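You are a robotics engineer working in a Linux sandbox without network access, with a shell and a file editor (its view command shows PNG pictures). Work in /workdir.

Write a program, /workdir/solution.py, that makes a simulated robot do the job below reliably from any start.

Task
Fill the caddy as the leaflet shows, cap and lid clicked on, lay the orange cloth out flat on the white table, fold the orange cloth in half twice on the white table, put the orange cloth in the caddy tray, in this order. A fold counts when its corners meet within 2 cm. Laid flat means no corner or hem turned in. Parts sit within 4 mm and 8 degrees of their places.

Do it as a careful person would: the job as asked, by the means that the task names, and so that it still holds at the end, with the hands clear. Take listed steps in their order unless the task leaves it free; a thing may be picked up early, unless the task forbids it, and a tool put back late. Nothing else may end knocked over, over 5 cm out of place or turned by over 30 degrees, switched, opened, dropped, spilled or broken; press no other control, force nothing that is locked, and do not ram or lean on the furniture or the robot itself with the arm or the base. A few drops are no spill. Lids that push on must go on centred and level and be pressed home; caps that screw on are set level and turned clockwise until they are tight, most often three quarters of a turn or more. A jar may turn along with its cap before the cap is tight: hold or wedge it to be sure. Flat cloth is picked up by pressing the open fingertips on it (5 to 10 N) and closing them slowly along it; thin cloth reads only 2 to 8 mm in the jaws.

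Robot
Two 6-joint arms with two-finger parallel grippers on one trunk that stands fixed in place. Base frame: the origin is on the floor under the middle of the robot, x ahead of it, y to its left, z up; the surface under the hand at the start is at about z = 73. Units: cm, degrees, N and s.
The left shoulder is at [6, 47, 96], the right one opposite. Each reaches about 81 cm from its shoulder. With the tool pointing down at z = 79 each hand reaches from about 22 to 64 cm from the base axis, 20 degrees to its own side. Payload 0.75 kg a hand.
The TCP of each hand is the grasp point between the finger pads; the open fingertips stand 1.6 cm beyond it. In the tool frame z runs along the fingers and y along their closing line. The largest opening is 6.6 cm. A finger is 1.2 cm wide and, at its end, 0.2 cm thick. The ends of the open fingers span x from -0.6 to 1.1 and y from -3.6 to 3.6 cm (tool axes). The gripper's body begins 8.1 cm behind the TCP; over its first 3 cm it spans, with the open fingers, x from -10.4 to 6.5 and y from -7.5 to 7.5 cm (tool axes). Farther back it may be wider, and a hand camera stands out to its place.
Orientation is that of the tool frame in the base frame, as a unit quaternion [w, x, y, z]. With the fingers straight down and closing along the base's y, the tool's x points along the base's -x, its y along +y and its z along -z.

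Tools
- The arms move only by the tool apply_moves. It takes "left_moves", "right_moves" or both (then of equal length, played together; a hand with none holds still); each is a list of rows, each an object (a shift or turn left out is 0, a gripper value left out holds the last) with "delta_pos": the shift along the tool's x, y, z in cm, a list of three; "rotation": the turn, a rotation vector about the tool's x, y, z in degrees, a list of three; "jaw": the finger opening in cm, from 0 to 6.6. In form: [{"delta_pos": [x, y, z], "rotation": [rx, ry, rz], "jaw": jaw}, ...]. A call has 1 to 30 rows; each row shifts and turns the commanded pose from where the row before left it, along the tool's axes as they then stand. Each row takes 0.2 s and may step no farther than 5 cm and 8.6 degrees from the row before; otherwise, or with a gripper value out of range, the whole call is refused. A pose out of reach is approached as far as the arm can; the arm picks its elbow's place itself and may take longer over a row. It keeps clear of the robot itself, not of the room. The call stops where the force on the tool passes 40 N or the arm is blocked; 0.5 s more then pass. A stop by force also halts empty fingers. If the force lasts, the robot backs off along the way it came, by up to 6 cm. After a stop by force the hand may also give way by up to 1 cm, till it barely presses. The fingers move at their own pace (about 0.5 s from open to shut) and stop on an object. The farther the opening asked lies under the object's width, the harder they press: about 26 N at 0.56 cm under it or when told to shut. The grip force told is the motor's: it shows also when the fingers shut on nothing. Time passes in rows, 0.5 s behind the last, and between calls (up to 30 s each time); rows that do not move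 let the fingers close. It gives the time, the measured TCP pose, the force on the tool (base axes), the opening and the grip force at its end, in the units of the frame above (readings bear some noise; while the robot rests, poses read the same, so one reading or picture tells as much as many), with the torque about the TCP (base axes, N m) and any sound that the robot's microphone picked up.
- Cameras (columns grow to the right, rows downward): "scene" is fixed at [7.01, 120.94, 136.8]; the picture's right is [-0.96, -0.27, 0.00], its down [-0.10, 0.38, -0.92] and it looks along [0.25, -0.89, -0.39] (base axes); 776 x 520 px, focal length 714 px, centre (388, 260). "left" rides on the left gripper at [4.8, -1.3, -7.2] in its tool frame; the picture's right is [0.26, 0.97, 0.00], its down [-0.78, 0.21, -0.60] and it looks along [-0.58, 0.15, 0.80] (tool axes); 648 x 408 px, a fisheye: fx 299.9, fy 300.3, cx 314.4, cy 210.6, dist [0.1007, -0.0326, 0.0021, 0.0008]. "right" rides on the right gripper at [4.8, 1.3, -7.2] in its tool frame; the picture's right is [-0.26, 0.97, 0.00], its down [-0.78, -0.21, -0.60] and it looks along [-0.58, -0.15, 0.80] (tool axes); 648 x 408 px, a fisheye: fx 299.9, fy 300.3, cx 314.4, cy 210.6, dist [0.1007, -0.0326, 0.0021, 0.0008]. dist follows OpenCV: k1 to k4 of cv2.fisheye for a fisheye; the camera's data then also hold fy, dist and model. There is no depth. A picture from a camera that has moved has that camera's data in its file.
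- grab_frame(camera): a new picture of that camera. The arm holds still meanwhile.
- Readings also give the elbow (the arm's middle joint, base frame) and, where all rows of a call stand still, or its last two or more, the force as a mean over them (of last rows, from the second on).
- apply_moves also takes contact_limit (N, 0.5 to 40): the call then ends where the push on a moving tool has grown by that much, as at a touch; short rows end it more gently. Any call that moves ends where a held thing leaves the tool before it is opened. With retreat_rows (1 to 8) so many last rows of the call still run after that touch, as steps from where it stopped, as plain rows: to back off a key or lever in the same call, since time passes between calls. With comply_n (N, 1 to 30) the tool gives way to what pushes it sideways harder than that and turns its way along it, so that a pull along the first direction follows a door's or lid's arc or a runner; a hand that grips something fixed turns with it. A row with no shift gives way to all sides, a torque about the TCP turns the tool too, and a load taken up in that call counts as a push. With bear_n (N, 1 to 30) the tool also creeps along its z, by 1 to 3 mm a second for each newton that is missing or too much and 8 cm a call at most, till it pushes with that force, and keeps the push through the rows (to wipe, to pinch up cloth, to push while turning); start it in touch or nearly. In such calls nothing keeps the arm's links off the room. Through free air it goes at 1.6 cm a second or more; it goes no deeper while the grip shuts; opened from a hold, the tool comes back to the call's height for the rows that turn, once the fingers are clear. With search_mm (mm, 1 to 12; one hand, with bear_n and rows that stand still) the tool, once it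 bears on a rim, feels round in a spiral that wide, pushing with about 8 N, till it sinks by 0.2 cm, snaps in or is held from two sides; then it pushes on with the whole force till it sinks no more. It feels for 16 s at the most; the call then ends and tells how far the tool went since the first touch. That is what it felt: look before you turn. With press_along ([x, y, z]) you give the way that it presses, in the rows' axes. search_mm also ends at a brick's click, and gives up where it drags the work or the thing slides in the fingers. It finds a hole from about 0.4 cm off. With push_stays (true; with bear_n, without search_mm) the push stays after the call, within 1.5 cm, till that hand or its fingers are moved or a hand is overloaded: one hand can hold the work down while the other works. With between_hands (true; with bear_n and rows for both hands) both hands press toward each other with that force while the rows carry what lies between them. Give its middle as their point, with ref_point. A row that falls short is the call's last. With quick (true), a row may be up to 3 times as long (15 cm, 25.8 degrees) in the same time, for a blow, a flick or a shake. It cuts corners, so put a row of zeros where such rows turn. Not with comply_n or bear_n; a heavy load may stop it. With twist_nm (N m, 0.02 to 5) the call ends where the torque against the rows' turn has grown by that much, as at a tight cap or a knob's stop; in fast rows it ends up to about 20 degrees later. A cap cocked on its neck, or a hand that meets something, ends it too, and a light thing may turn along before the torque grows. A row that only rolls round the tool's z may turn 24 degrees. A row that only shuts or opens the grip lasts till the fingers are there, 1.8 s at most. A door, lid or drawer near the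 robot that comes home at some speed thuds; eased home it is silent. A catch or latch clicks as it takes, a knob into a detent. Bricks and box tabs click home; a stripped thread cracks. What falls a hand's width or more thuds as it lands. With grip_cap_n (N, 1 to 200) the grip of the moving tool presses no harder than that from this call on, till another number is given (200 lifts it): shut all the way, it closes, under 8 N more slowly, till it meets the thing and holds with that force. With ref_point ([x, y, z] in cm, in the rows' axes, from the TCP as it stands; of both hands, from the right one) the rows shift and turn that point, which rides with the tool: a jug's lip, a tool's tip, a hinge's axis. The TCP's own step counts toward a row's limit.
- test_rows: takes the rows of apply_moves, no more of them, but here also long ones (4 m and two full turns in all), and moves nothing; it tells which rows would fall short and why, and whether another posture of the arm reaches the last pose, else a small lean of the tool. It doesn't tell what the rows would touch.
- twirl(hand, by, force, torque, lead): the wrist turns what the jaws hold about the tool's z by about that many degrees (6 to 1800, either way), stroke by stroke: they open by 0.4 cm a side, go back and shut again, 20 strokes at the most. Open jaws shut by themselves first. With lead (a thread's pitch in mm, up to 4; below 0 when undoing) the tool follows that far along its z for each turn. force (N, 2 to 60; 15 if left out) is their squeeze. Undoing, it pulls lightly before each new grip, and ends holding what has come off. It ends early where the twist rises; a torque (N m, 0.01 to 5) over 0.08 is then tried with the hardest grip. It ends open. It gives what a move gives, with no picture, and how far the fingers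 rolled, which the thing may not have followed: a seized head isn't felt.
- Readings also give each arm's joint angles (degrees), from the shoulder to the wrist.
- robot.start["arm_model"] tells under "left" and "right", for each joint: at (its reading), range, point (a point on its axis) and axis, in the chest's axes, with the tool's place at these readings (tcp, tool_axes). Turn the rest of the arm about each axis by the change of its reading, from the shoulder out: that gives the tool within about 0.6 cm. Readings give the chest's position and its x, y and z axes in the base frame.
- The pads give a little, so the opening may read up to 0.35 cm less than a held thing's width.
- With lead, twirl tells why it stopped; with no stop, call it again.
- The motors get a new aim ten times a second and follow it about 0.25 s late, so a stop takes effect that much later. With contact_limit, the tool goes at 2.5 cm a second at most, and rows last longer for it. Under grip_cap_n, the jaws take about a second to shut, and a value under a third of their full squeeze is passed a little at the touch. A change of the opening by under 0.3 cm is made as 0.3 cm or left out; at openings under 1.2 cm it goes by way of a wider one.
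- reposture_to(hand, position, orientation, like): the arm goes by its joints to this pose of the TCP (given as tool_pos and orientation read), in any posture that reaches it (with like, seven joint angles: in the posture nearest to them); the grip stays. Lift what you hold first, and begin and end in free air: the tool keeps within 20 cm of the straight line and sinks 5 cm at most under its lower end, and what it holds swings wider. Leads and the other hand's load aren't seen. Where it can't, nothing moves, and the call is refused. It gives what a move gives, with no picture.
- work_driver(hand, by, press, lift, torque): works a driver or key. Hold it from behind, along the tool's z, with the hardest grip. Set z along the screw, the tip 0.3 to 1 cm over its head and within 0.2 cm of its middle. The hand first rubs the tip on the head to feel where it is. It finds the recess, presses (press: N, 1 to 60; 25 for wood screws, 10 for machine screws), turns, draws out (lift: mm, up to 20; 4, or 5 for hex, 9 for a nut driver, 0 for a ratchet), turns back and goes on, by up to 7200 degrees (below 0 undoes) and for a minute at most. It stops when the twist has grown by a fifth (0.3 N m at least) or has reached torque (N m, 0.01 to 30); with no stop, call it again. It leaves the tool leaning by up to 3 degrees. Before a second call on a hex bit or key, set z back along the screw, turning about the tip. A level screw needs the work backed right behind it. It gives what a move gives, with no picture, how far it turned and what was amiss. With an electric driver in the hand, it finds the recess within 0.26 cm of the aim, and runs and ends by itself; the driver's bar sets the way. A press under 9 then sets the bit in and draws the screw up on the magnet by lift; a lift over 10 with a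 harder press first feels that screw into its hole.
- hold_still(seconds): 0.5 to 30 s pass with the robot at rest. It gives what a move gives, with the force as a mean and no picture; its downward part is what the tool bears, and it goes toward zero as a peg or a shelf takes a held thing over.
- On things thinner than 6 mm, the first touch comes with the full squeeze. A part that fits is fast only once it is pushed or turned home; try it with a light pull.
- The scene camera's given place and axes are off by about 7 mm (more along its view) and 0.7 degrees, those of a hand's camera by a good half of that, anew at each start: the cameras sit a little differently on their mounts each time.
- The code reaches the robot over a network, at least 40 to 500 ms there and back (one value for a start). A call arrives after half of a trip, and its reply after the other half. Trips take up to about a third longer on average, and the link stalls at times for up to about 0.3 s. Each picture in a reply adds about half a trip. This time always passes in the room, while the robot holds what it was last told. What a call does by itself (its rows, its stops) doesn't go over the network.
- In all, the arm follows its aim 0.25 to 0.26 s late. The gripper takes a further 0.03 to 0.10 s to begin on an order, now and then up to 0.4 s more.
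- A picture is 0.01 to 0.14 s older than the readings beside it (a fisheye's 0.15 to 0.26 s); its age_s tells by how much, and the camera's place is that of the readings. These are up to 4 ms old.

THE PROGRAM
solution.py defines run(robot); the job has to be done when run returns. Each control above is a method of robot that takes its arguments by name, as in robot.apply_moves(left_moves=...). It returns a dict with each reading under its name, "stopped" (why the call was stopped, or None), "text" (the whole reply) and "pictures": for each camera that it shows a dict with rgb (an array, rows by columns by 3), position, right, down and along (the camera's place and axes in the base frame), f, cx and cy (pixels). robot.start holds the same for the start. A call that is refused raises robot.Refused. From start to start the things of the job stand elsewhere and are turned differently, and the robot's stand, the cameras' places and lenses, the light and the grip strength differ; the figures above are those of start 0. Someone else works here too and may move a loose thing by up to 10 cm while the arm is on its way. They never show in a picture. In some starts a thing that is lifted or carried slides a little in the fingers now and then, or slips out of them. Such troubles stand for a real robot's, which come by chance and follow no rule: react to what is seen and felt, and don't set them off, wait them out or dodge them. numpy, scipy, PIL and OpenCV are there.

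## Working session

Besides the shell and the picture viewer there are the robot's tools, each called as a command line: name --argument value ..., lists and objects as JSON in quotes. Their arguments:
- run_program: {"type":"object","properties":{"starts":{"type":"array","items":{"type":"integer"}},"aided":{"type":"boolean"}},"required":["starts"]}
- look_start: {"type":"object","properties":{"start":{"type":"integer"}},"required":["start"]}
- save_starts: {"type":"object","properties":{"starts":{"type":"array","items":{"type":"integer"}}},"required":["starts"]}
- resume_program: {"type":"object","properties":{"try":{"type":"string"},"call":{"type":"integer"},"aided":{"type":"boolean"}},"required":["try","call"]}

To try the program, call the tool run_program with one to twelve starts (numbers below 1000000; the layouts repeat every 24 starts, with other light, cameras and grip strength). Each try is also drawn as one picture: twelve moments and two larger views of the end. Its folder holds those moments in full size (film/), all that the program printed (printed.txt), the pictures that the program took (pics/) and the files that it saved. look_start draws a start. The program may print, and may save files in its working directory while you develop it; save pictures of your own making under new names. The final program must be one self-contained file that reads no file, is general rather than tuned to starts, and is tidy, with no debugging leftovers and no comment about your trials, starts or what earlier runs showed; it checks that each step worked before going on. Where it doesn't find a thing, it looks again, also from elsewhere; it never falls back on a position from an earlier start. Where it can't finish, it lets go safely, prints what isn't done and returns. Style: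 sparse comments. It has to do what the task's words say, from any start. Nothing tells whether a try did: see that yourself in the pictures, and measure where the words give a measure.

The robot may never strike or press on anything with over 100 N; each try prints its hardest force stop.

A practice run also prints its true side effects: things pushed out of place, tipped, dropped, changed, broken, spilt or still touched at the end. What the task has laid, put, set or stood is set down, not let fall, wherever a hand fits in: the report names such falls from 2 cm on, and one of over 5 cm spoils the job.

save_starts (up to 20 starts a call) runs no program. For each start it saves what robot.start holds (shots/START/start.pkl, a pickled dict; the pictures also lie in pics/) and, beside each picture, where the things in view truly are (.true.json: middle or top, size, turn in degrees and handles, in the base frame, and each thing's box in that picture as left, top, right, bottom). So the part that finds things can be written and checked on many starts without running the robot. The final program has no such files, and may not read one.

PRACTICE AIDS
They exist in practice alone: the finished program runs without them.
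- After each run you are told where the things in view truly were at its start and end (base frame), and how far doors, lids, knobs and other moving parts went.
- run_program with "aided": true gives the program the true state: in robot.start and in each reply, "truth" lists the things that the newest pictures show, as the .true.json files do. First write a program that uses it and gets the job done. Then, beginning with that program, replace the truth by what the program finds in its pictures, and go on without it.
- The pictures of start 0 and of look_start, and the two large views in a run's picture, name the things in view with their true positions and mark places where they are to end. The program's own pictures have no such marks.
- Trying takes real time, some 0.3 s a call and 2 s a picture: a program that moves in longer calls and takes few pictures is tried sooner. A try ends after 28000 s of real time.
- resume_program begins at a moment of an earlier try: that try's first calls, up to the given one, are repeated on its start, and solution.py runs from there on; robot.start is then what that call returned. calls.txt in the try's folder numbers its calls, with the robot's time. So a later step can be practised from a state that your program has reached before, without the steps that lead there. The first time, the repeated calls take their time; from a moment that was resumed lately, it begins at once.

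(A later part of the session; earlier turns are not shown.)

```bash
cd /workdir && cat src/a_core.py src/b_view.py src/c_models.py
```

```text
import itertools
import math

import cv2
import numpy as np
from scipy import ndimage
from scipy.optimize import least_squares
from scipy.spatial.transform import Rotation

UP = np.array([0.0, 0.0, 1.0])
TABLE = 73.0
UPPER_ARM, FOREARM, HAND, LOWEST_RISE = 30.59, 30.0, 19.97, 8.7


class Trouble(Exception):
    """A step that cannot be finished."""


def vec(*a):
    return np.array(a, float)


def norm(v):
    return float(np.linalg.norm(v))


def unit(v):
    return np.asarray(v, float) / max(norm(v), 1e-9)


def capped(v, length):
    return unit(v) * min(norm(v), length)


def at(xy, z):
    return vec(xy[0], xy[1], z)


def wrap(a, period=360.0):
    return (a + period / 2) % period - period / 2


def heading(v):
    return math.degrees(math.atan2(v[1], v[0]))


def toward(angle):
    return vec(math.cos(math.radians(angle)), math.sin(math.radians(angle)))


def turn(rotvec_deg):
    return Rotation.from_rotvec(np.radians(rotvec_deg)).as_matrix()


def turn_of(matrix):
    return np.degrees(Rotation.from_matrix(matrix).as_rotvec())


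def tipped(tilt):
    return turn([tilt[1], -tilt[0], 0])


def attitude(yaw, tilt=(0, 0)):
    """Tool axes. The camera looks toward yaw; the fingers are tipped toward tilt, by its length in degrees."""
    return tipped(tilt) @ turn([0, 0, yaw]) @ np.diag([-1.0, 1.0, -1.0])


def angles_of(R):
    tilt = math.degrees(math.acos(np.clip(-R[2, 2], -1, 1))) * unit(R[:2, 2])
    return heading(-(tipped(tilt).T @ R)[:, 0]), tilt


def pose(p, yaw, tilt=(0, 0)):
    """A hand's pose as six numbers that may be interpolated."""
    return np.r_[p, yaw, tilt].astype(float)


def axes(q):
    return attitude(q[3], q[4:])


# ---------------------------------------------------------------- pictures

COLOURS = {'red': (3, 9, 0.35), 'orange': (23.5, 9, 0.33), 'yellow': (52, 8, 0.45), 'blue': (209, 12, 0.33),
           'purple': (275, 20, 0.25)}  # hue, its tolerance, least saturation


class View:
    """A picture and the pose of the camera that took it."""

    def __init__(self, picture):
        self.rgb = cv2.GaussianBlur(np.asarray(picture['rgb'], np.float32), (0, 0), 0.8)
        self.grey = self.rgb.mean(2)
        u, _, vt = np.linalg.svd(np.column_stack([picture['right'], picture['down'], picture['along']]))
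        self.R, self.p = u @ vt, vec(*picture['position'])
        self.focal = vec(picture['f'], picture.get('fy', picture['f']))
        self.centre = vec(picture['cx'], picture['cy'])
        self.angle = np.linspace(0, 1.5, 600)
        if picture.get('model') == 'fisheye':
            self.radius = self.angle * np.polyval(np.r_[np.ravel(picture['dist'])[::-1], 1], self.angle ** 2)
        else:
            self.radius = np.tan(self.angle)
        rows, cols = np.indices(self.grey.shape)
        self.clear = np.hypot((cols - self.centre[0]) / self.focal[0], (rows - self.centre[1]) / self.focal[1]) < 1.08
        self.clear[:2] = self.clear[-2:] = self.clear[:, :2] = self.clear[:, -2:] = False
        px = self.rgb[::4, ::4][self.clear[::4, ::4]]
        plain = np.ptp(px, axis=1) < 0.35 * px.max(1) + 1
        px = px[plain] if plain.sum() > 200 else px
        self.white = np.median(px[px.mean(1) >= np.percentile(px.mean(1), 70)], 0) + 1
        self.hsv = cv2.cvtColor((self.rgb / self.white).astype(np.float32), cv2.COLOR_RGB2HSV)

    def tint(self, colour):
        """How strongly each pixel shows a colour."""
        if colour == 'white':
            return 0.5 * (1 - self.hsv[..., 1]) * self.hsv[..., 2]
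        hue, tolerance, _ = COLOURS[colour]
        off = np.abs(wrap(self.hsv[..., 0] - hue)) / tolerance
        return self.hsv[..., 1] * self.hsv[..., 2] * np.clip(2 - off, 0, 1)

    def mask(self, colour):
        hue, tolerance, least = COLOURS[colour]
        h, s, v = np.moveaxis(self.hsv, -1, 0)
        return (np.abs(wrap(h - hue)) < tolerance) & (s > least) & (s * v > 0.07)

    def image_of(self, local):
        r = np.hypot(local[..., 0], local[..., 1]) + 1e-9
        scale = np.interp(np.arctan2(r, local[..., 2]), self.angle, self.radius) / r
        return self.centre + self.focal * local[..., :2] * scale[..., None]

    def pixels(self, points):
        return self.image_of((np.asarray(points, float) - self.p) @ self.R)

    def rays(self, pixels):
        q = (np.asarray(pixels, float) - self.centre) / self.focal
        r = np.hypot(q[..., 0], q[..., 1]) + 1e-9
        angle = np.interp(r, self.radius, self.angle)
        return np.concatenate([q * (np.sin(angle) / r)[..., None], np.cos(angle)[..., None]], -1) @ self.R.T

    def on_level(self, pixels, z):
        d = self.rays(pixels)
        return self.p + d * ((z - self.p[2]) / np.minimum(d[..., 2], -1e-3))[..., None]

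    def sees(self, pixels):
        return sample(self.clear.view(np.uint8), pixels, cv2.INTER_NEAREST) > 0


def sample(image, pixels, mode=cv2.INTER_LINEAR):
    q = np.asarray(pixels, np.float32)
    flat = q.reshape(-1, 2)
    padded = np.zeros((max(1, -(-len(flat) // 256)) * 256, 2), np.float32)
    padded[:len(flat)] = flat
    out = cv2.remap(image, padded.reshape(-1, 256, 2), None, mode)
    return out.reshape(-1, *image.shape[2:])[:len(flat)].reshape(q.shape[:-1] + image.shape[2:])


def segment(a, b, step):
    """Points along a line, each with a close neighbour that gives its direction."""
    a, b = np.asarray(a, float), np.asarray(b, float)
    n = max(2, int(norm(b - a) / step))
    points = a + np.outer((np.arange(n) + 0.5) / n, b - a)
    return np.stack([points, points + 0.01 * unit(b - a)], 1)


def arc(centre, radius, start=0.0, end=2 * math.pi, n=48):
    a = (start + (end - start) * (np.arange(n) + 0.5) / n)[:, None] + vec(0, 0.01 * np.sign(end - start))
    return centre + radius * np.stack([np.cos(a), np.sin(a), 0 * a], -1)


def normals_of(pairs):
    t = pairs[:, 1] - pairs[:, 0]
    return np.column_stack([t[:, 1], -t[:, 0]]) / (np.linalg.norm(t, axis=1, keepdims=True) + 1e-12)


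def nearest_edges(image, pixels, normals, signs, reach, least):
    """Offset along each normal to the best step of the given sign, and whether there is one."""
    steps = np.arange(-reach - 2, reach + 3)
    profile = sample(image, pixels[:, None] + steps[None, :, None] * normals[:, None])
    slope = (profile[:, 2:] - profile[:, :-2]) * np.reshape(signs, (-1, 1))
    left, mid, right = slope[:, :-2], slope[:, 1:-1], slope[:, 2:]
    steps = steps[2:-2]
    peaks = np.where((mid >= left) & (mid > right) & (mid > least), np.sqrt(np.abs(mid)), 0)
    peaks = peaks * np.exp(-0.5 * (steps / (0.6 * reach + 0.5)) ** 2)
    k, rows = peaks.argmax(1), np.arange(len(pixels))
    a, b, c = left[rows, k], mid[rows, k], right[rows, k]
    return steps[k] + np.clip(0.5 * (c - a) / np.maximum(2 * b - a - c, 1e-6), -0.5, 0.5), peaks[rows, k] > 0


def fit_edges(image, edges, x, prior, reaches, least):
    """Fits parameters x so that a model's edges lie on the picture's.

    edges(x) gives the signs of the edges in view and a function from parameters to their pixel pairs.
    prior is (mean, spread) of x. Gives x, the share of edge points that fit, and their number.
    """
    x = np.array(x, float)
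    mean, spread = (np.asarray(a, float) for a in prior)
    share, count = 0.0, 0
    for reach in reaches:
        signs, place = edges(x)
        if len(signs) < 8:
            return x, 0.0, 0
        pairs = place(x)
        base, normals = pairs[:, 0], normals_of(pairs)
        offset, found = nearest_edges(image, base, normals, signs, reach, least)
        jac = np.column_stack([((place(x + 1e-3 * e)[:, 0] - base) * normals).sum(1) / 1e-3 for e in np.eye(len(x))])
        step, miss = np.zeros(len(x)), offset
        for width in (reach, 0.5 * reach, 0.3 * reach, 0.2 * reach + 0.2):
            w = found / (1 + (miss / width) ** 2) ** 2 / (0.15 * reach + 0.7) ** 2
            step = np.linalg.solve(jac.T @ (w[:, None] * jac) + np.diag(spread ** -2),
                                   jac.T @ (w * offset) + (mean - x) * spread ** -2)
            miss = offset - jac @ step
        x = x + step
        count = int((found & (np.abs(miss) < 1.2)).sum())
        share = count / len(signs)
    return x, share, count


# ---------------------------------------------------------------- the hand as its camera sees it

PAD = vec(0.33, 0.0, 1.66)
BLADE = [(0.83, 0, 1.66), (0.83, 0.22, 1.66), (-0.16, 0, 1.66), (-0.16, 0.22, 1.66), (1.48, 1.55, -1.5),
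         (-1.81, 0.46, -3), (2.06, 2.72, -4.3), (2.06, 0.8, -4.3), (-3, 0.9, -6.4), (0, 0.9, -7), (0, 3, -7)]
KNUCKLE = [(x, y, z) for y in (0.6, 2.9) for x, z in
           ((2.1, -4.3), (2.6, -4.4), (2.9, -4.75), (3.0, -5.2), (2.9, -5.6), (2.1, -8), (1, -7.5), (1.3, -4.8))]


class Mount:
    """Where a hand's camera sits in the tool frame, measured on the fingers in its picture."""

    def __init__(self, side):
        s = 1 if side == 'left' else -1
        self.told_p = vec(4.84, -1.27 * s, -7.25)
        self.told_R = turn([0, 0, -14.94 * s]) @ np.array([[0, -0.8013, -0.5982], [1, 0, 0], [0, -0.5982, 0.8013]])
        self.told_R = Rotation.from_matrix(self.told_R).as_matrix()
        self.p, self.R, self.share = self.told_p, self.told_R, 0.6

    def measure(self, view, gap):
        pairs, signs = [], []
        for s in (-1, 1):
            a, a2, b, _, d, c = (np.array(BLADE[:6]) + [0, gap / 2, 0]) * [1, s, 1]
            for piece in (segment(a, b, 0.1)[1:-1], segment(b, c, 0.25)[1:], segment(d, a2, 0.18)[:-1]):
                pairs.append(piece)
                signs += [-s] * len(piece)
        pairs, signs = np.concatenate(pairs), np.array(signs)

        def place(x):
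            return view.image_of((pairs - self.told_p - x[:3]) @ (turn(x[3:]) @ self.told_R))

        def contrast(x):
            q = place(x)
            n = 3 * normals_of(q) * signs[:, None]
            return np.clip(sample(shade, q[:, 0] + n) - sample(shade, q[:, 0] - n), -0.2, 0.8).mean()

        shade, span = np.log(view.grey + 8), np.arange(-1.0, 1.01, 0.1)
        first = max((vec(dx, dy, dz, 0, 0, 0) for dx in span for dy in span for dz in (-0.5, 0, 0.5)), key=contrast)
        x, share, _ = fit_edges(view.grey, lambda x: (signs, place), first, (np.zeros(6), [0.3] * 6), (8, 5, 3, 2), 8)
        if share > self.share:
            self.p, self.R, self.share = self.told_p + x[:3], turn(x[3:]) @ self.told_R, share

    def fingers(self, view, gap):
        mask = np.zeros(view.grey.shape, np.uint8)
        for s in (-1, 1):
            for body in (BLADE, KNUCKLE):
                corners = (np.array(body) + [0, gap / 2, 0]) * [1, s, 1]
                points = (corners[:, None] + corners[None]).reshape(-1, 3) / 2
                cv2.fillConvexPoly(mask, cv2.convexHull(np.int32(view.image_of((points - self.p) @ self.R))), 1)
        return cv2.dilate(mask, np.ones((7, 7), np.uint8)) > 0


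# ---------------------------------------------------------------- the caddy (origin: under the tray's middle)

FAR = 24


class Caddy:
    HALF, WALL, HEIGHT, FLOOR, END = 9.43, 0.45, 2.17, 0.5, 15.18
    SOCKETS = {'tin': (12.28, -5.8, 2.23, 2.67, 1.7), 'brush': (12.28, 0.0, 0.68, 1.12, 3.6),
               'spray': (12.28, 5.97, 1.62, 2.05, 3.6)}

    def __init__(self, xy=(0, 0), yaw=0.0):
        self.origin, self.R = at(xy, TABLE), turn([0, 0, yaw])
        h, i = self.HALF, self.HALF - self.WALL
        self.boxes = [((-h, -h, 0), (h, h, self.FLOOR), 0.36), ((h, -h, 0), (self.END, h, self.FLOOR), 0.3)]
        for lo, hi in (((-h, -h), (-i, h)), ((i, -h), (h, h)), ((-h, -h), (h, -i)), ((-h, i), (h, h))):
            self.boxes.append(((*lo, 0), (*hi, self.HEIGHT), 0.42))
        pieces = []
        for half in (h, i):
            corners = [(-half, -half), (half, -half), (half, half), (-half, half)]
            pieces += [segment(at(corners[k - 1], self.HEIGHT), at(corners[k], self.HEIGHT), 0.45) for k in range(4)]
        plate = [(h, -h), (self.END, -h), (self.END, h), (h, h)]
        pieces += [segment(at(plate[k], self.FLOOR), at(plate[k + 1], self.FLOOR), 0.45) for k in range(3)]
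        foot = [(self.END, h), (-h, h), (-h, -h), (self.END, -h)]
        pieces += [segment(at(foot[k], 0.02), at(foot[k + 1], 0.02), 0.45) for k in range(3)]
        for x, y, inner, outer, top in self.SOCKETS.values():
            pieces += [arc(vec(x, y, top), r, n=int(16 + 12 * r)) for r in (inner, outer)]
        self.pairs = np.concatenate(pieces)

    @property
    def yaw(self):
        return heading(self.R[:, 0])

    def world(self, points):
        return self.origin + np.asarray(points, float) @ self.R.T

    def local(self, points):
        return (np.asarray(points, float) - self.origin) @ self.R

    def cast(self, eye, rays):
        """Range and rough brightness of what each ray meets."""
        far, shade = np.full(len(rays), 1e3), np.ones(len(rays))

        def meet(t, valid, value):
            nearer = valid & (t > 0) & (t < far)
            far[nearer] = t[nearer]
            shade[nearer] = np.broadcast_to(value, t.shape)[nearer]

        rays = np.where(np.abs(rays) < 1e-9, 1e-9, rays)
        for lo, hi, top_shade in self.boxes:
            a, b = (np.array(lo) - eye) / rays, (np.array(hi) - eye) / rays
            enter = np.minimum(a, b)
            meet(enter.max(1), enter.max(1) < np.maximum(a, b).min(1), np.where(enter.argmax(1) == 2, top_shade, 0.2))
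        for x, y, inner, outer, top in self.SOCKETS.values():
            o, d = eye[:2] - (x, y), rays[:, :2]
            t = (top - eye[2]) / rays[:, 2]
            r = np.linalg.norm(o + d * t[:, None], axis=1)
            meet(t, (r > inner) & (r < outer), 0.42)
            dd, od = (d * d).sum(1), d @ o
            for radius, sign in ((outer, -1), (inner, 1)):
                root = od ** 2 - dd * (o @ o - radius ** 2)
                t = (-od + sign * np.sqrt(np.abs(root))) / dd
                z = eye[2] + t * rays[:, 2]
                meet(t, (root > 0) & (z > 0) & (z < top), 0.2)
        return far, shade

    def edges_seen(self, view):
        """Indices of the edge points in view, and whether each gets brighter or darker along its normal."""
        q = view.pixels(self.world(self.pairs))
        eye, n = self.local(view.p), normals_of(q)
        to_points = self.pairs[:, 0] - eye
        reach = np.linalg.norm(to_points, axis=1)
        shown = (self.cast(eye, to_points / reach[:, None])[0] > reach - 0.15) & view.sees(q[:, 0])
        before, after = (self.cast(eye, view.rays(q[:, 0] + s * n) @ self.R)[1] for s in (-1.0, 1.0))
        keep = np.flatnonzero(shown & (np.abs(after - before) > np.where(reach < FAR, 0.1, 0.4)))
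        return keep, np.sign(after - before)[keep]

    def locate(self, view, slack, tilt=1.0, guesses=1):
        """Moves the view's pose till the caddy's edges fit.

        Gives the share of the edge points that fit, and their number.
        """
        R0, p0, pivot = view.R, view.p, view.reading[0]
        points = self.world(self.pairs)

        def placed(x):
            E = turn(x[3:])
            return E @ R0, pivot + E @ (p0 - pivot) + x[:3]

        def image(x, keep):
            R, p = placed(x)
            return view.image_of((points[keep] - p) @ R)

        def edges(x):
            view.R, view.p = placed(x)
            keep, signs = self.edges_seen(view)
            return signs, lambda x: image(x, keep)

        keep, signs = (a[::2] for a in self.edges_seen(view))
        if len(keep) < 20:
            return 0.0, 0
        shade = np.log(view.grey + 10)
        slopes = np.dstack([np.clip(cv2.Sobel(shade, -1, *d) / 4, -0.15, 0.15) for d in ((1, 0), (0, 1))])
        slopes = cv2.GaussianBlur(slopes * view.clear[..., None], (0, 0), 0.8)
        span = np.arange(-slack, slack + 0.01, max(0.08, slack / 16))
        shifts = np.stack(np.meshgrid(span, span), -1).reshape(-1, 2)
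        tips = [(0, 0)] + [tuple(tilt * toward(a)) for a in range(0, 360, 60) if guesses > 1]
        starts = []
        for tip in tips:
            for dz in np.linspace(-0.5, 0.5, 3) * slack:
                for spin in np.linspace(-2, 2, 3 if tilt < 2 else 5) * tilt:
                    x = vec(0, 0, dz, *tip, spin)
                    q = image(x, keep)
                    drift = np.stack([(image(x + 0.1 * e, keep) - q)[:, 0] / 0.1 for e in np.eye(6)[:2]])
                    met = sample(slopes, q[:, 0] + np.tensordot(shifts, drift, 1), cv2.INTER_NEAREST)
                    score = (met * (normals_of(q) * signs[:, None])).sum((1, 2))
                    starts.append((score.max(), x + np.r_[shifts[score.argmax()], 0, 0, 0, 0]))
        starts = [x for _, x in sorted(starts, key=lambda s: -s[0])[:guesses + 1]] + [np.zeros(6)]
        prior, root = (np.zeros(6), [slack] * 3 + [tilt] * 3), np.sqrt(view.grey)
        fits = [fit_edges(root, edges, x, prior, (7, 5, 4, 3, 2, 2), 0.15) for x in starts]
        x, share, count = max(fits, key=lambda fit: fit[2])
        view.R, view.p = placed(x)
        return share, count

    def seen_in(self, view, slack, tilt, guesses=1):
        """The caddy where a view shows it, or None if it is not near its place."""
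        R, p, seen = view.R, view.p, Caddy(self.origin, self.yaw)
        share, count = seen.locate(view, slack, tilt, guesses)
        E = R @ view.R.T
        seen.origin, seen.R, seen.share, seen.count = p + E @ (seen.origin - view.p), E @ seen.R, share, count
        view.R, view.p = R, p
        return seen if share > 0.45 and count > 50 else None

    @classmethod
    def guess(cls, view):
        """The dark oblong on the light table that looks most like the caddy."""
        cell = 0.5
        grid = np.stack(np.meshgrid(np.arange(15, 85, cell), np.arange(-75, 60, cell), indexing='ij'), -1)
        px = view.pixels(np.dstack([grid, np.full(grid.shape[:2], TABLE + 1.5)]))
        dark = np.where(sample(view.hsv[..., 2], px) < 0.52, 1.0, -1.0) * view.sees(px)
        offsets = np.stack(np.meshgrid(*[np.arange(-22, 22.1, cell)] * 2, indexing='ij'), -1)
        middle, best = vec((cls.END - cls.HALF) / 2, 0), (-1e9, None)
        for yaw in range(-40, 41, 8):
            spin = turn([0, 0, yaw])[:2, :2]
            outside = (np.abs(offsets @ spin - middle) - vec((cls.END + cls.HALF) / 2, cls.HALF)).max(-1)
            score = cv2.filter2D(dark, -1, (outside < 0) - 2.0 * ((outside > 0.5) & (outside < 3)),
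                                 borderType=cv2.BORDER_CONSTANT)
            if score.max() > best[0]:
                best = (score.max(), (grid.reshape(-1, 2)[score.argmax()], yaw))
        return cls(*best[1])


# ---------------------------------------------------------------- the round parts

def frame_along(axis):
    side = unit(np.cross(vec(0.1, 1, 0), axis))
    return np.column_stack([side, np.cross(axis, side), axis])


class Part:
    """A round part, known by its coloured bands: (colour, radius, from, to, coloured on top too)."""

    def __init__(self, name, radius, height, grip, bands, socket, entry, seat, foot=0.0):
        """grip: the fingertips' height on it; entry and seat: its height as it enters its place, and in it."""
        self.name, self.radius, self.height, self.grip, self.bands = name, radius, height, grip, bands
        self.socket, self.entry, self.seat, self.foot = socket, entry, seat, foot
        self.base, self.placed = None, False

    def balls(self):
        r = max(self.radius, 0.9)
        if self.height < 2 * r:
            return [(*(self.base + at((r - 0.6) * toward(a), self.height - 0.6)), 0.7) for a in range(0, 360, 30)]
        return [(*(self.base + z * UP), r) for z in np.linspace(r, self.height - 0.7 * r, 8)]

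    def hide(self, view, base, axis, low=0.0):
        ends = [arc(z * UP, self.radius + 0.15, n=16)[:, 0] for z in np.linspace(low, self.height, 4)]
        hull = cv2.convexHull(np.int32(view.pixels(base + np.concatenate(ends) @ frame_along(axis).T)))
        view.clear = view.clear & (cv2.fillConvexPoly(np.zeros(view.grey.shape, np.uint8), hull, 1) == 0)

    @staticmethod
    def outline(band, base, axis, eye):
        _, r, low, high, solid = band
        F = frame_along(axis)
        eye = (eye - base) @ F
        mid, half = math.atan2(eye[1], eye[0]), math.acos(min(1.0, r / max(norm(eye[:2]), 1e-6)))
        sides = [[vec(r * math.cos(a), r * math.sin(a), z) for z in (low, high)] for a in (mid + half, mid - half)]
        n = int(8 + 8 * r)
        pieces = [arc(low * UP, r, mid - half, mid + half, n)]
        if high > low:
            pieces.append(segment(*sides[0], 0.25))
        pieces.append(arc(high * UP, r, mid + half, mid - half + 2 * math.pi * solid, n + n // 2 * solid))
        if high > low:
            pieces.append(segment(*sides[1][::-1], 0.25))
        return np.concatenate(pieces)

    def drawn(self, view, band, base, axis):
        return view.pixels(base + self.outline(band, base, axis, view.p) @ frame_along(axis).T)

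    def match(self, view, mask, base, axis=UP, band=None):
        """Pixels where the colour is as foreseen, and pixels where it is or should be."""
        q = self.drawn(view, band or self.bands[0], base, axis)[:, 0]
        pad = int(3 + 0.15 * np.ptp(q, axis=0).min())
        lo = np.maximum(q.min(0).astype(int) - pad, 0)
        hi = np.minimum(q.max(0).astype(int) + pad + 1, mask.shape[::-1])
        if (hi - lo).min() < 2:
            return 0, 0
        window = np.s_[lo[1]:hi[1], lo[0]:hi[0]]
        shape = np.zeros(mask[window].shape, np.uint8)
        cv2.fillPoly(shape, [np.int32((q - lo) * 8)], 1, 8, 3)
        around = (cv2.dilate(shape, np.ones((2 * pad + 1,) * 2, np.uint8)) > 0) & view.clear[window]
        return int((mask[window] & around & (shape > 0)).sum()), int(((mask[window] | (shape > 0)) & around).sum())

    def fit(self, view, base, axis, spread, frame=np.eye(3), bands=None):
        """Fits the part near a given pose. spread: how far it may shift and turn about the frame's axes.

        Gives its base, its axis and the share of its outline that fits.
        """
        bands, spread = bands or self.bands, np.asarray(spread, float)
        middle = (bands[0][2] + bands[0][3]) / 2
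        pivot, rows = base + middle * axis, view.grey.shape[0]
        mask = view.mask(bands[0][0])

        def placed(x):
            new_axis = turn(frame @ x[3:]) @ axis
            return pivot + frame @ x[:3] - middle * new_axis, new_axis

        def overlap(x):
            both, either = self.match(view, mask, *placed(x), bands[0])
            return both / (either + 20) - 0.004 * ((x / spread) ** 2).sum()

        def edges(x):
            at_base, at_axis = placed(x)
            pairs = [self.outline(band, at_base, at_axis, view.p) for band in bands]
            layer = np.concatenate([np.full(len(p), k * rows) for k, p in enumerate(pairs)])
            pairs = np.concatenate(pairs)

            def image(x):
                b, a = placed(x)
                return view.pixels(b + pairs @ frame_along(a).T)

            keep = view.sees(image(x)[:, 0])
            return np.ones(keep.sum()), lambda x: (image(x) + layer[:, None, None] * vec(0, 1))[keep]

        x = np.zeros(6)
        best = overlap(x)
        for size in (1.0, 0.5, 0.25, 0.12):
            for _ in range(5):
                steps = [x + s * size * spread * e for e in np.eye(6)[spread > 0.11] for s in (-1, 1)]
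                scores = [overlap(step) for step in steps]
                if max(scores) <= best:
                    break
                best, x = max(scores), steps[int(np.argmax(scores))]
        layers = []
        for band in bands:
            tint = view.tint(band[0])
            shown = tint[view.mask(band[0])] if band[0] in COLOURS else np.zeros(0)
            layers.append(np.tanh(tint / (0.6 * np.median(shown) if len(shown) > 30 else 0.3)))
        x, share, count = fit_edges(np.vstack(layers), edges, x, (np.zeros(6), spread), (8, 6, 4, 3, 2), 0.06)
        return *placed(x), share if count >= 12 else 0.0

    def find(self, views, allowed):
        """Where the part stands on the table, by all views together, or None."""
        colour, r, low, high, _ = self.bands[0]
        masks = [view.mask(colour) & view.clear for view in views]
        best = (0.0, None)
        for view, mask in zip(views, masks):
            joined = cv2.morphologyEx(mask.view(np.uint8), cv2.MORPH_CLOSE, np.ones((3, 3), np.uint8))
            _, _, stats, middles = cv2.connectedComponentsWithStats(joined)
            for area, middle in zip(stats[1:, 4], middles[1:]):
                base = at(view.on_level(middle, TABLE + self.foot + (low + high) / 2), TABLE + self.foot)
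                if area < 25 or not allowed(base):
                    continue
                base, _, share = self.fit(view, base, UP, [0.8, 0.8, 0.1, 0.1, 0.1, 0.1])
                both, either = self.match(view, mask, base)
                score = both / (either + 40) * (0.5 + share)
                if score < 0.45:
                    continue
                for other, other_mask in zip(views, masks):
                    if other is not view:
                        near = [self.match(other, other_mask, base + 0.7 * vec(i, j, 0))
                                for i in (-1, 0, 1) for j in (-1, 0, 1)]
                        both, either = max(near, key=lambda m: m[0] / (m[1] + 40))
                        score += 0.5 * (both - 0.35 * either) / (either + 100)
                if score > max(best[0], 0.45):
                    best = (score, base)
        return best[1]


def make_parts():
    """The parts in the leaflet's order."""
    return [Part('tin', 2.15, 3.7, 1.9, [('yellow', 1.94, 3.7, 3.7, True), ('purple', 2.15, 1.1, 2.55, False)], 'tin', 1.7, 0.5),
            Part('lid', 2.4, 1.3, 0.3, [('purple', 2.4, 0.0, 1.3, True)], 'tin', 4.2, 3.1),
            Part('brush', 0.6, 11.0, 4.6, [('red', 0.62, 1.8, 7.1, False)], 'brush', 3.6, 0.5, foot=0.6),
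            Part('spray', 1.55, 9.6, 4.4, [('blue', 1.55, 4.0, 7.0, False)], 'spray', 3.6, 0.5),
            Part('cap', 1.5, 3.0, 0.9, [('blue', 1.5, 0.0, 3.0, True)], 'spray', 10.1, 8.0)]
```

```bash
cd /workdir && cat src/d_arm.py src/e_cell.py
```

```text
# ---------------------------------------------------------------- the arms

def raised(q, by):
    return q + vec(0, 0, by, 0, 0, 0)


def tip_of(q):
    return q[:3] + axes(q) @ PAD


def tip_pose(p, yaw, tilt=(0, 0)):
    return pose(p - attitude(yaw, tilt) @ PAD, yaw, tilt)


def clearance(q, gap, balls):
    """Least distance from the hand at a pose to balls (x, y, z, radius)."""
    x, y, z = ((balls[:, :3] - q[:3]) @ axes(q)).T
    y, back = np.abs(y), np.clip(PAD[2] - z, 0, 7)

    def box(x0, x1, y0, y1, end):
        return np.linalg.norm([np.maximum(np.maximum(x0 - x, x - x1), 0), np.maximum(np.maximum(y0 - y, y - y1), 0),
                               np.maximum(z - end, 0)], axis=0)

    fingers = box(-0.16 - 0.4 * back, 0.83 + 0.31 * back, gap / 2, gap / 2 + 0.25 + 0.41 * back, PAD[2])
    body = np.minimum.reduce([box(-3.5, 3.5, 0, 7.5, -8), box(-10.4, 0, 0, 3.2, -8), box(0, 6.5, 0, 3.2, -6.3)])
    return float((np.minimum(fingers, body) - balls[:, 3]).min())


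def hand_balls(q):
    balls = np.array([(0, 0, -1, 2.8), (0, 0, -5.5, 4), (0, 5, -10, 3), (0, -5, -10, 3), (-7.5, 0, -11, 3.3),
                      (4, 0, -9, 2.8), (0, 0, -12, 4.5), (0, 0, -19, 4.5)])
    return np.column_stack([q[:3] + balls[:, :3] @ axes(q).T, balls[:, 3]])


class Arm:
    """One arm. Poses are true ones: the readings, corrected for the offsets of the joints."""

    def __init__(self, rig, side):
        self.rig, self.side, self.sign = rig, side, 1 if side == 'left' else -1
        self.shoulder = vec(*rig.robot.start['arm_model'][side]['point'][1]) + rig.robot.start['chest position']
        self.mount = Mount(side)
        self.offsets = np.zeros(6)
        self.read(rig.robot.start)
        self.sync()

    def read(self, reply):
        w, x, y, z = reply[self.side + '_orientation']
        self.reading = vec(*reply[self.side + '_tool_pos']), Rotation.from_quat([x, y, z, w]).as_matrix()
        self.gap, self.force = reply[self.side + '_finger_gap'], vec(*reply[self.side + '_force'])

    def sync(self):
        self.command = self.reading

    def bound_drift(self):
        """In free air the command lies no farther from the reading than friction can hold the arm."""
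        p, R = self.command
        self.command = self.reading[0] + np.clip(p - self.reading[0], (-0.7, -0.7, -0.6), (0.7, 0.7, 1.6)), R

    def links(self, p, R):
        """Wrist and elbow from the shoulder, and the axes of the six joints, with the tool at a pose."""
        wrist = p - HAND * R[:, 2] - self.shoulder
        out, side = unit(wrist[:2]), unit(vec(-wrist[1], wrist[0], 0))
        bent = math.degrees(math.acos(min(1.0, norm(wrist) / (UPPER_ARM + FOREARM))))
        r, z = UPPER_ARM * toward(heading((norm(wrist[:2]), wrist[2])) + bent)
        forearm = unit(wrist - at(r * out, z))
        return wrist, at(r * out, z), np.array([UP, side, side, forearm, unit(np.cross(forearm, R[:, 2])), R[:, 2]])

    def levers(self, p, R):
        """The shift and the turn of the tool for a degree of each joint."""
        wrist, elbow, joints = self.links(p, R)
        arms = p - self.shoulder - np.array([0 * wrist, 0 * wrist, elbow, wrist, wrist, wrist])
        return np.hstack([np.radians(np.cross(joints, arms)), joints]).T

    def true(self, p, R):
        error = self.levers(p, R) @ self.offsets
        return p + error[:3], turn(error[3:]) @ R

    def told(self, q, rounds=3):
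        """What the robot reads when the hand is truly at a pose."""
        goal = p, R = q[:3], axes(q)
        for _ in range(rounds):
            error = self.levers(p, R) @ self.offsets
            p, R = goal[0] - error[:3], turn(-error[3:]) @ goal[1]
        return p, R

    def as_pose(self, p, R):
        yaw, tilt = angles_of(R)
        return pose(p, self.yaw_at(p, yaw), tilt)

    @property
    def now(self):
        return self.as_pose(*self.true(*self.reading))

    @property
    def aim(self):
        return self.as_pose(*self.true(*self.command))

    @property
    def tip(self):
        return tip_of(self.now)

    def azimuth(self, p):
        return heading(p[:2] - self.shoulder[:2])

    def yaw_at(self, p, yaw):
        return self.azimuth(p) + wrap(yaw - self.azimuth(p))

    def spare(self, q):
        """By about how many cm a pose lies within reach and within the wrist's ranges."""
        p, R = self.told(q, 1)
        wrist, _, (_, side, _, forearm, hinge, along) = self.links(p, R)
        bend, roll = (math.degrees(math.acos(np.clip(c, -1, 1))) for c in (forearm @ along, hinge @ side))
        yaw = q[3] - self.azimuth(q)
        spin = yaw + wrap(heading((hinge @ R[:, 1], -hinge @ R[:, 0])) - yaw)
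        r, z = norm(wrist[:2]), wrist[2]
        outer = UPPER_ARM + FOREARM - norm(wrist)
        if heading((r, z)) < LOWEST_RISE and r > UPPER_ARM:
            outer = FOREARM - norm(vec(r, z) - UPPER_ARM * toward(LOWEST_RISE))
        return min(outer, norm(wrist) - 16, (bend - 15) / 5, (124 - bend) / 3, (140 - roll) / 8, (172 - abs(spin)) / 5)

    def eased(self, q, spare=1.0, most=70):
        """The pose, leaned outward about the fingertips as far as is needed to reach it."""
        tip, best = tip_of(q), (self.spare(q), q)
        for lean in np.arange(1.5, min(most, 38 + 3 * (tip[2] - TABLE)) - norm(q[4:]), 1.5):
            if best[0] >= spare:
                break
            leaned = tip_pose(tip, q[3], q[4:] + lean * toward(self.azimuth(tip)))
            best = max(best, (self.spare(leaned), leaned), key=lambda option: option[0])
        return best[1]

    def tip_at(self, p, yaw=None, tilt=(0, 0)):
        return self.eased(tip_pose(p, self.azimuth(p) if yaw is None else self.yaw_at(p, yaw), tilt))

    def viewing(self, target, height, yaw, tilt=(0, 0)):
        """A pose that shows the target just short of the gap between the fingers, the camera so far above it."""
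        R = attitude(yaw, tilt)
        ray = R @ self.mount.R @ vec(0, -0.25, 1)
        return pose(target + ray * height / ray[2] - R @ self.mount.p, yaw, tilt)

    def rows(self, poses, jaw=None):
        rows = []
        for q in poses:
            (p0, R0), (p, R) = self.command, self.told(q)
            shift, spin = capped((p - p0) @ R0, 4.98), capped(turn_of(R0.T @ R), 8.55)
            row = {'delta_pos': shift.tolist(), 'rotation': spin.tolist()}
            rows.append(row if jaw is None else dict(row, jaw=float(jaw)))
            self.command = p0 + R0 @ shift, R0 @ turn(spin)
        return rows

    def go(self, *way, **options):
        return self.rig.go({self: way}, **options)

    def fly(self, *way, **options):
        """A long move through free air; by the joints if the wrist cannot follow the straight way."""
        stopped = self.go(*way, step=4.8, rest=1, **options)
        if stopped == 'out of reach':
            p, R = self.told(raised(way[-1], max(0, TABLE + 22 - way[-1][2])))
            try:
                self.read(self.rig.robot.reposture_to(hand=self.side, position=p.tolist(), like=[0, 20, 0, 80, 0, 80, 0],
                                                      orientation=np.roll(Rotation.from_matrix(R).as_quat(), 1).tolist()))
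            except self.rig.robot.Refused:
                return stopped
            self.sync()
            stopped = self.go(way[-1], rest=1, **options)
        return stopped

    def miss(self, q):
        """What the hand lacks sideways of a pose that it was sent to."""
        return np.r_[(tip_of(q) - self.tip)[:2], 0, 0, 0, 0]

    def settle(self, q, within, tries=6):
        """Goes to a pose, and pushes the command on beyond it till friction lets the hand get there."""
        self.go(q + np.r_[(self.aim - self.now)[:2] * 0.5, 0, 0, 0, 0], step=2, rest=1)
        gain = 1.0
        for _ in range(tries):
            before, miss = self.tip, tip_of(q) - self.tip
            self.note_settle(miss)
            if norm(miss[:2]) < within and abs(miss[2]) < 0.25:
                return
            miss[2] *= abs(miss[2]) > 0.15
            push = gain * miss
            self.go(self.aim + np.r_[capped(push, 0.8), 0.5 * (q - self.now)[3:]], rest=1)
            gain = 1.0 if norm(self.tip - before) > 0.4 * norm(miss) else 2.0

    def note_settle(self, miss):
        pass

    def jaw(self, opening, **options):
        return self.go(self.aim, jaw=opening, **options)

    def press(self, force, poses=(), rest=0, jaws=(), **options):
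        """Bears down with a force: at rest, then through poses, then while the jaws move."""
        along = -axes(self.aim)[2]
        down = self.command[1] @ along
        rows = [{}] * rest + self.rows(poses) + [{'jaw': float(j), 'delta_pos': [0, 0, 0.002]} for j in jaws]
        stopped = self.rig.play({self: rows}, bear_n=force, press_along=along.tolist(), **options)
        if not stopped:
            p, R = self.command
            self.command = p + down * ((self.reading[0] - p) @ down + 0.2 + force / 15), R
        return stopped

    def look(self):
        if self.gap > 2:
            self.bound_drift()
        return self.placed(View(self.rig.robot.grab_frame(camera=self.side)['pictures'][self.side]))

    def placed(self, view):
        if self.mount.share < 0.85 and self.gap > 6:
            self.mount.measure(view, self.gap)
        view.arm, view.reading, view.whole = self, self.reading, view.clear
        view.clear = view.clear & ~self.mount.fingers(view, self.gap)
        return self.reckon(view)

    def reckon(self, view, error=np.zeros(6)):
        """Sets a view's pose by the readings that it was taken at."""
        p, R = self.true(*view.reading)
        R = turn(error[3:]) @ R
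        view.R, view.p = R @ self.mount.R, p + error[:3] + R @ self.mount.p
        return view

    def error_in(self, view):
        """By how much the readings miss a view that was placed by the caddy."""
        R = view.R @ self.mount.R.T
        return np.r_[view.p - R @ self.mount.p - view.reading[0], turn_of(R @ view.reading[1].T)]


def in_steps(paths, cm, degrees):
    fine = {arm: path[:1] for arm, path in paths.items()}
    for goals in list(zip(*paths.values()))[1:]:
        spans = [goal - fine[arm][-1] for arm, goal in zip(paths, goals)]
        n = max(1, *(math.ceil(max(norm(s[:3]) / cm, norm(s[3:]) / degrees)) for s in spans))
        for arm, span in zip(paths, spans):
            fine[arm] += [fine[arm][-1] + span * k / n for k in range(1, n + 1)]
    return fine


class Rig:
    def __init__(self, robot):
        self.robot = robot
        self.left, self.right = Arm(self, 'left'), Arm(self, 'right')
        self.arms = (self.left, self.right)
        self.heard = ''

    def go(self, ways, step=4.0, jaw=None, rest=0, **options):
        """Moves hands through equally many poses, in time with each other. Gives why it stopped, or None."""
        paths = in_steps({arm: [arm.aim, *way] for arm, way in ways.items()}, step, 7.0)
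        paths = in_steps({arm: path[:1] + [arm.eased(q, 0.5) for q in path[1:]] for arm, path in paths.items()}, 4.9, 8.2)
        return self.play({arm: arm.rows(path[1:] + [path[-1]] * rest, jaw) for arm, path in paths.items()}, **options)

    def play(self, rows, **options):
        self.heard = ''
        for k in range(0, max(map(len, rows.values())), 30):
            reply = self.robot.apply_moves(**{arm.side + '_moves': r[k:k + 30] for arm, r in rows.items()}, **options)
            self.heard += reply['text']
            stopped = reply['stopped'] or ('out of reach' if 'out of reach' in reply['text'] else None)
            for arm in self.arms:
                arm.read(reply)
                if arm in rows and stopped:
                    arm.sync()
            if stopped:
                return stopped
        return None


# ---------------------------------------------------------------- the work place

BENCH = (16.5, 83.0)  # front edge and top of the robot's own stand


class Cell(Rig):
    """The arms, and the caddy by which their readings are corrected."""

    def __init__(self, robot):
        super().__init__(robot)
        self.caddy, self.parts, self.fixtures = None, make_parts(), np.zeros((0, 4))
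        self.views = [arm.placed(View(robot.start['pictures'][arm.side])) for arm in self.arms]

    def home(self, arm):
        return pose(arm.shoulder + vec(25, -3 * arm.sign, 4), 0)

    def park(self, *arms):
        ways = {arm: [raised(arm.aim, max(0, 92 - arm.aim[2])), self.home(arm)]
                for arm in arms if norm(arm.aim - self.home(arm)) > 3}
        if ways:
            self.go(ways, step=4.8)

    def look_from(self, arm, q):
        """A picture from high up, with the other arm out of the way."""
        self.park(*[other for other in self.arms if other is not arm and abs(other.now[1] - q[1]) < 45])
        arm.fly(raised(arm.aim, max(0, 92 - arm.aim[2])), arm.eased(q), jaw=6.6)
        return arm.look()

    def facing(self, arm, p, target):
        """A pose at p that has the target in the open part of the picture."""
        yaw = arm.azimuth(p) + np.clip(wrap(heading(target - p) - arm.azimuth(p)), -150, 150)
        lean = math.degrees(math.atan2(norm((target - p)[:2]) + 4.8, p[2] + 7.2 - target[2])) - 20
        return pose(p, yaw, np.clip(lean, -15, 45) * toward(yaw))

    def adjust(self, views):
        """Fits the caddy's place and the offsets of all joints to views that were each placed by the caddy."""
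        caddy, rows = self.caddy, views[0].grey.shape[0]
        usual = [np.linalg.inv(arm.levers(arm.shoulder + vec(42, 0, -8), attitude(0))) for arm in self.arms]

        def place(x):
            caddy.origin, caddy.R = at(x, TABLE), turn([0, 0, x[2]])
            errors = x[3:].reshape(-1, 6)
            for arm, to_joints, error in zip(self.arms, usual, errors):
                arm.offsets = to_joints @ error
            for view, error in zip(views, errors[2:]):
                view.arm.reckon(view, error)

        def edges(x):
            place(x)
            kept, signs = zip(*map(caddy.edges_seen, views))

            def image(x):
                place(x)
                return np.concatenate([view.pixels(caddy.world(caddy.pairs[keep])) + (0, k * rows)
                                       for k, (view, keep) in enumerate(zip(views, kept))])

            return np.concatenate(signs), image

        x = np.r_[caddy.origin[:2], caddy.yaw, np.zeros(12), np.ravel([view.arm.error_in(view) for view in views])]
        prior = np.r_[x[:3], 0 * x[3:]], np.r_[9, 9, 20, ([0.2] * 3 + [2] * 3) * 2, ([0.1] * 3 + [0.15] * 3) * len(views)]
        x, share, _ = fit_edges(np.vstack([view.grey for view in views]), edges, x, prior, (3, 5, 4, 3, 2, 2), 5)
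        place(x)
        self.fit_note = share, x
        return share > 0.7 and np.abs(x[15:]).max() < 0.6

    def sight(self, view, used):
        """Adds a view to those that the calibration rests on, if it shows the caddy."""
        caddy = self.caddy or Caddy.guess(view)
        share, count = caddy.locate(view.arm.reckon(view), 1.5 if used and view.arm is self.left else 3, 3.5, 8)
        if share > 0.65 and count > 80:
            self.caddy = caddy
            used.append(view)
            return self.adjust(used)
        return False

    def calibrate(self):
        for y in (-25, -40, -12):
            self.caddy, used = None, []
            if y != -25 or not self.sight(self.views[1], used):
                self.views.append(self.look_from(self.right, pose(vec(32, y, 108), 0)))
                if not self.sight(self.views[-1], used):
                    continue
            middle, good = self.caddy.world([2, 0, 0]), []
            for arm, p in ((self.right, middle + vec(-17, -11, 31)), (self.right, middle + vec(-8, 0, 21)),
                           (self.right, middle + vec(-17, 19, 29)), (self.left, vec(30, max(middle[1] + 22, -8), 102))):
                self.views.append(self.look_from(arm, self.facing(arm, p, middle)))
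                good.append(self.sight(self.views[-1], used))
            if good[-1] and len(used) > 3:
                for view in self.views:
                    view.arm.reckon(view)
                return
        raise Trouble('the cameras could not be set by the caddy')

    def obstacles(self, but=None):
        """What a hand may run into, as balls."""
        caddy, edge = self.caddy, Caddy.HALF - 0.2
        balls = [(BENCH[0] - 2, y, BENCH[1] - 2, 4.5) for y in range(-60, 60, 2)]
        balls += [(*caddy.world([*p, 1.7]), 0.5) for u in np.linspace(-edge, edge, 20) for e in (-edge, edge)
                  for p in ((u, e), (e, u))]
        balls += [(*caddy.world([x + r * math.cos(a), y + r * math.sin(a), top - 0.4]), 0.4)
                  for x, y, _, r, top in Caddy.SOCKETS.values() for a in np.arange(0, 6.2, 0.5)]
        balls += [ball for part in self.parts if part is not but and part.base is not None for ball in part.balls()]
        return np.vstack([balls, self.fixtures])
```

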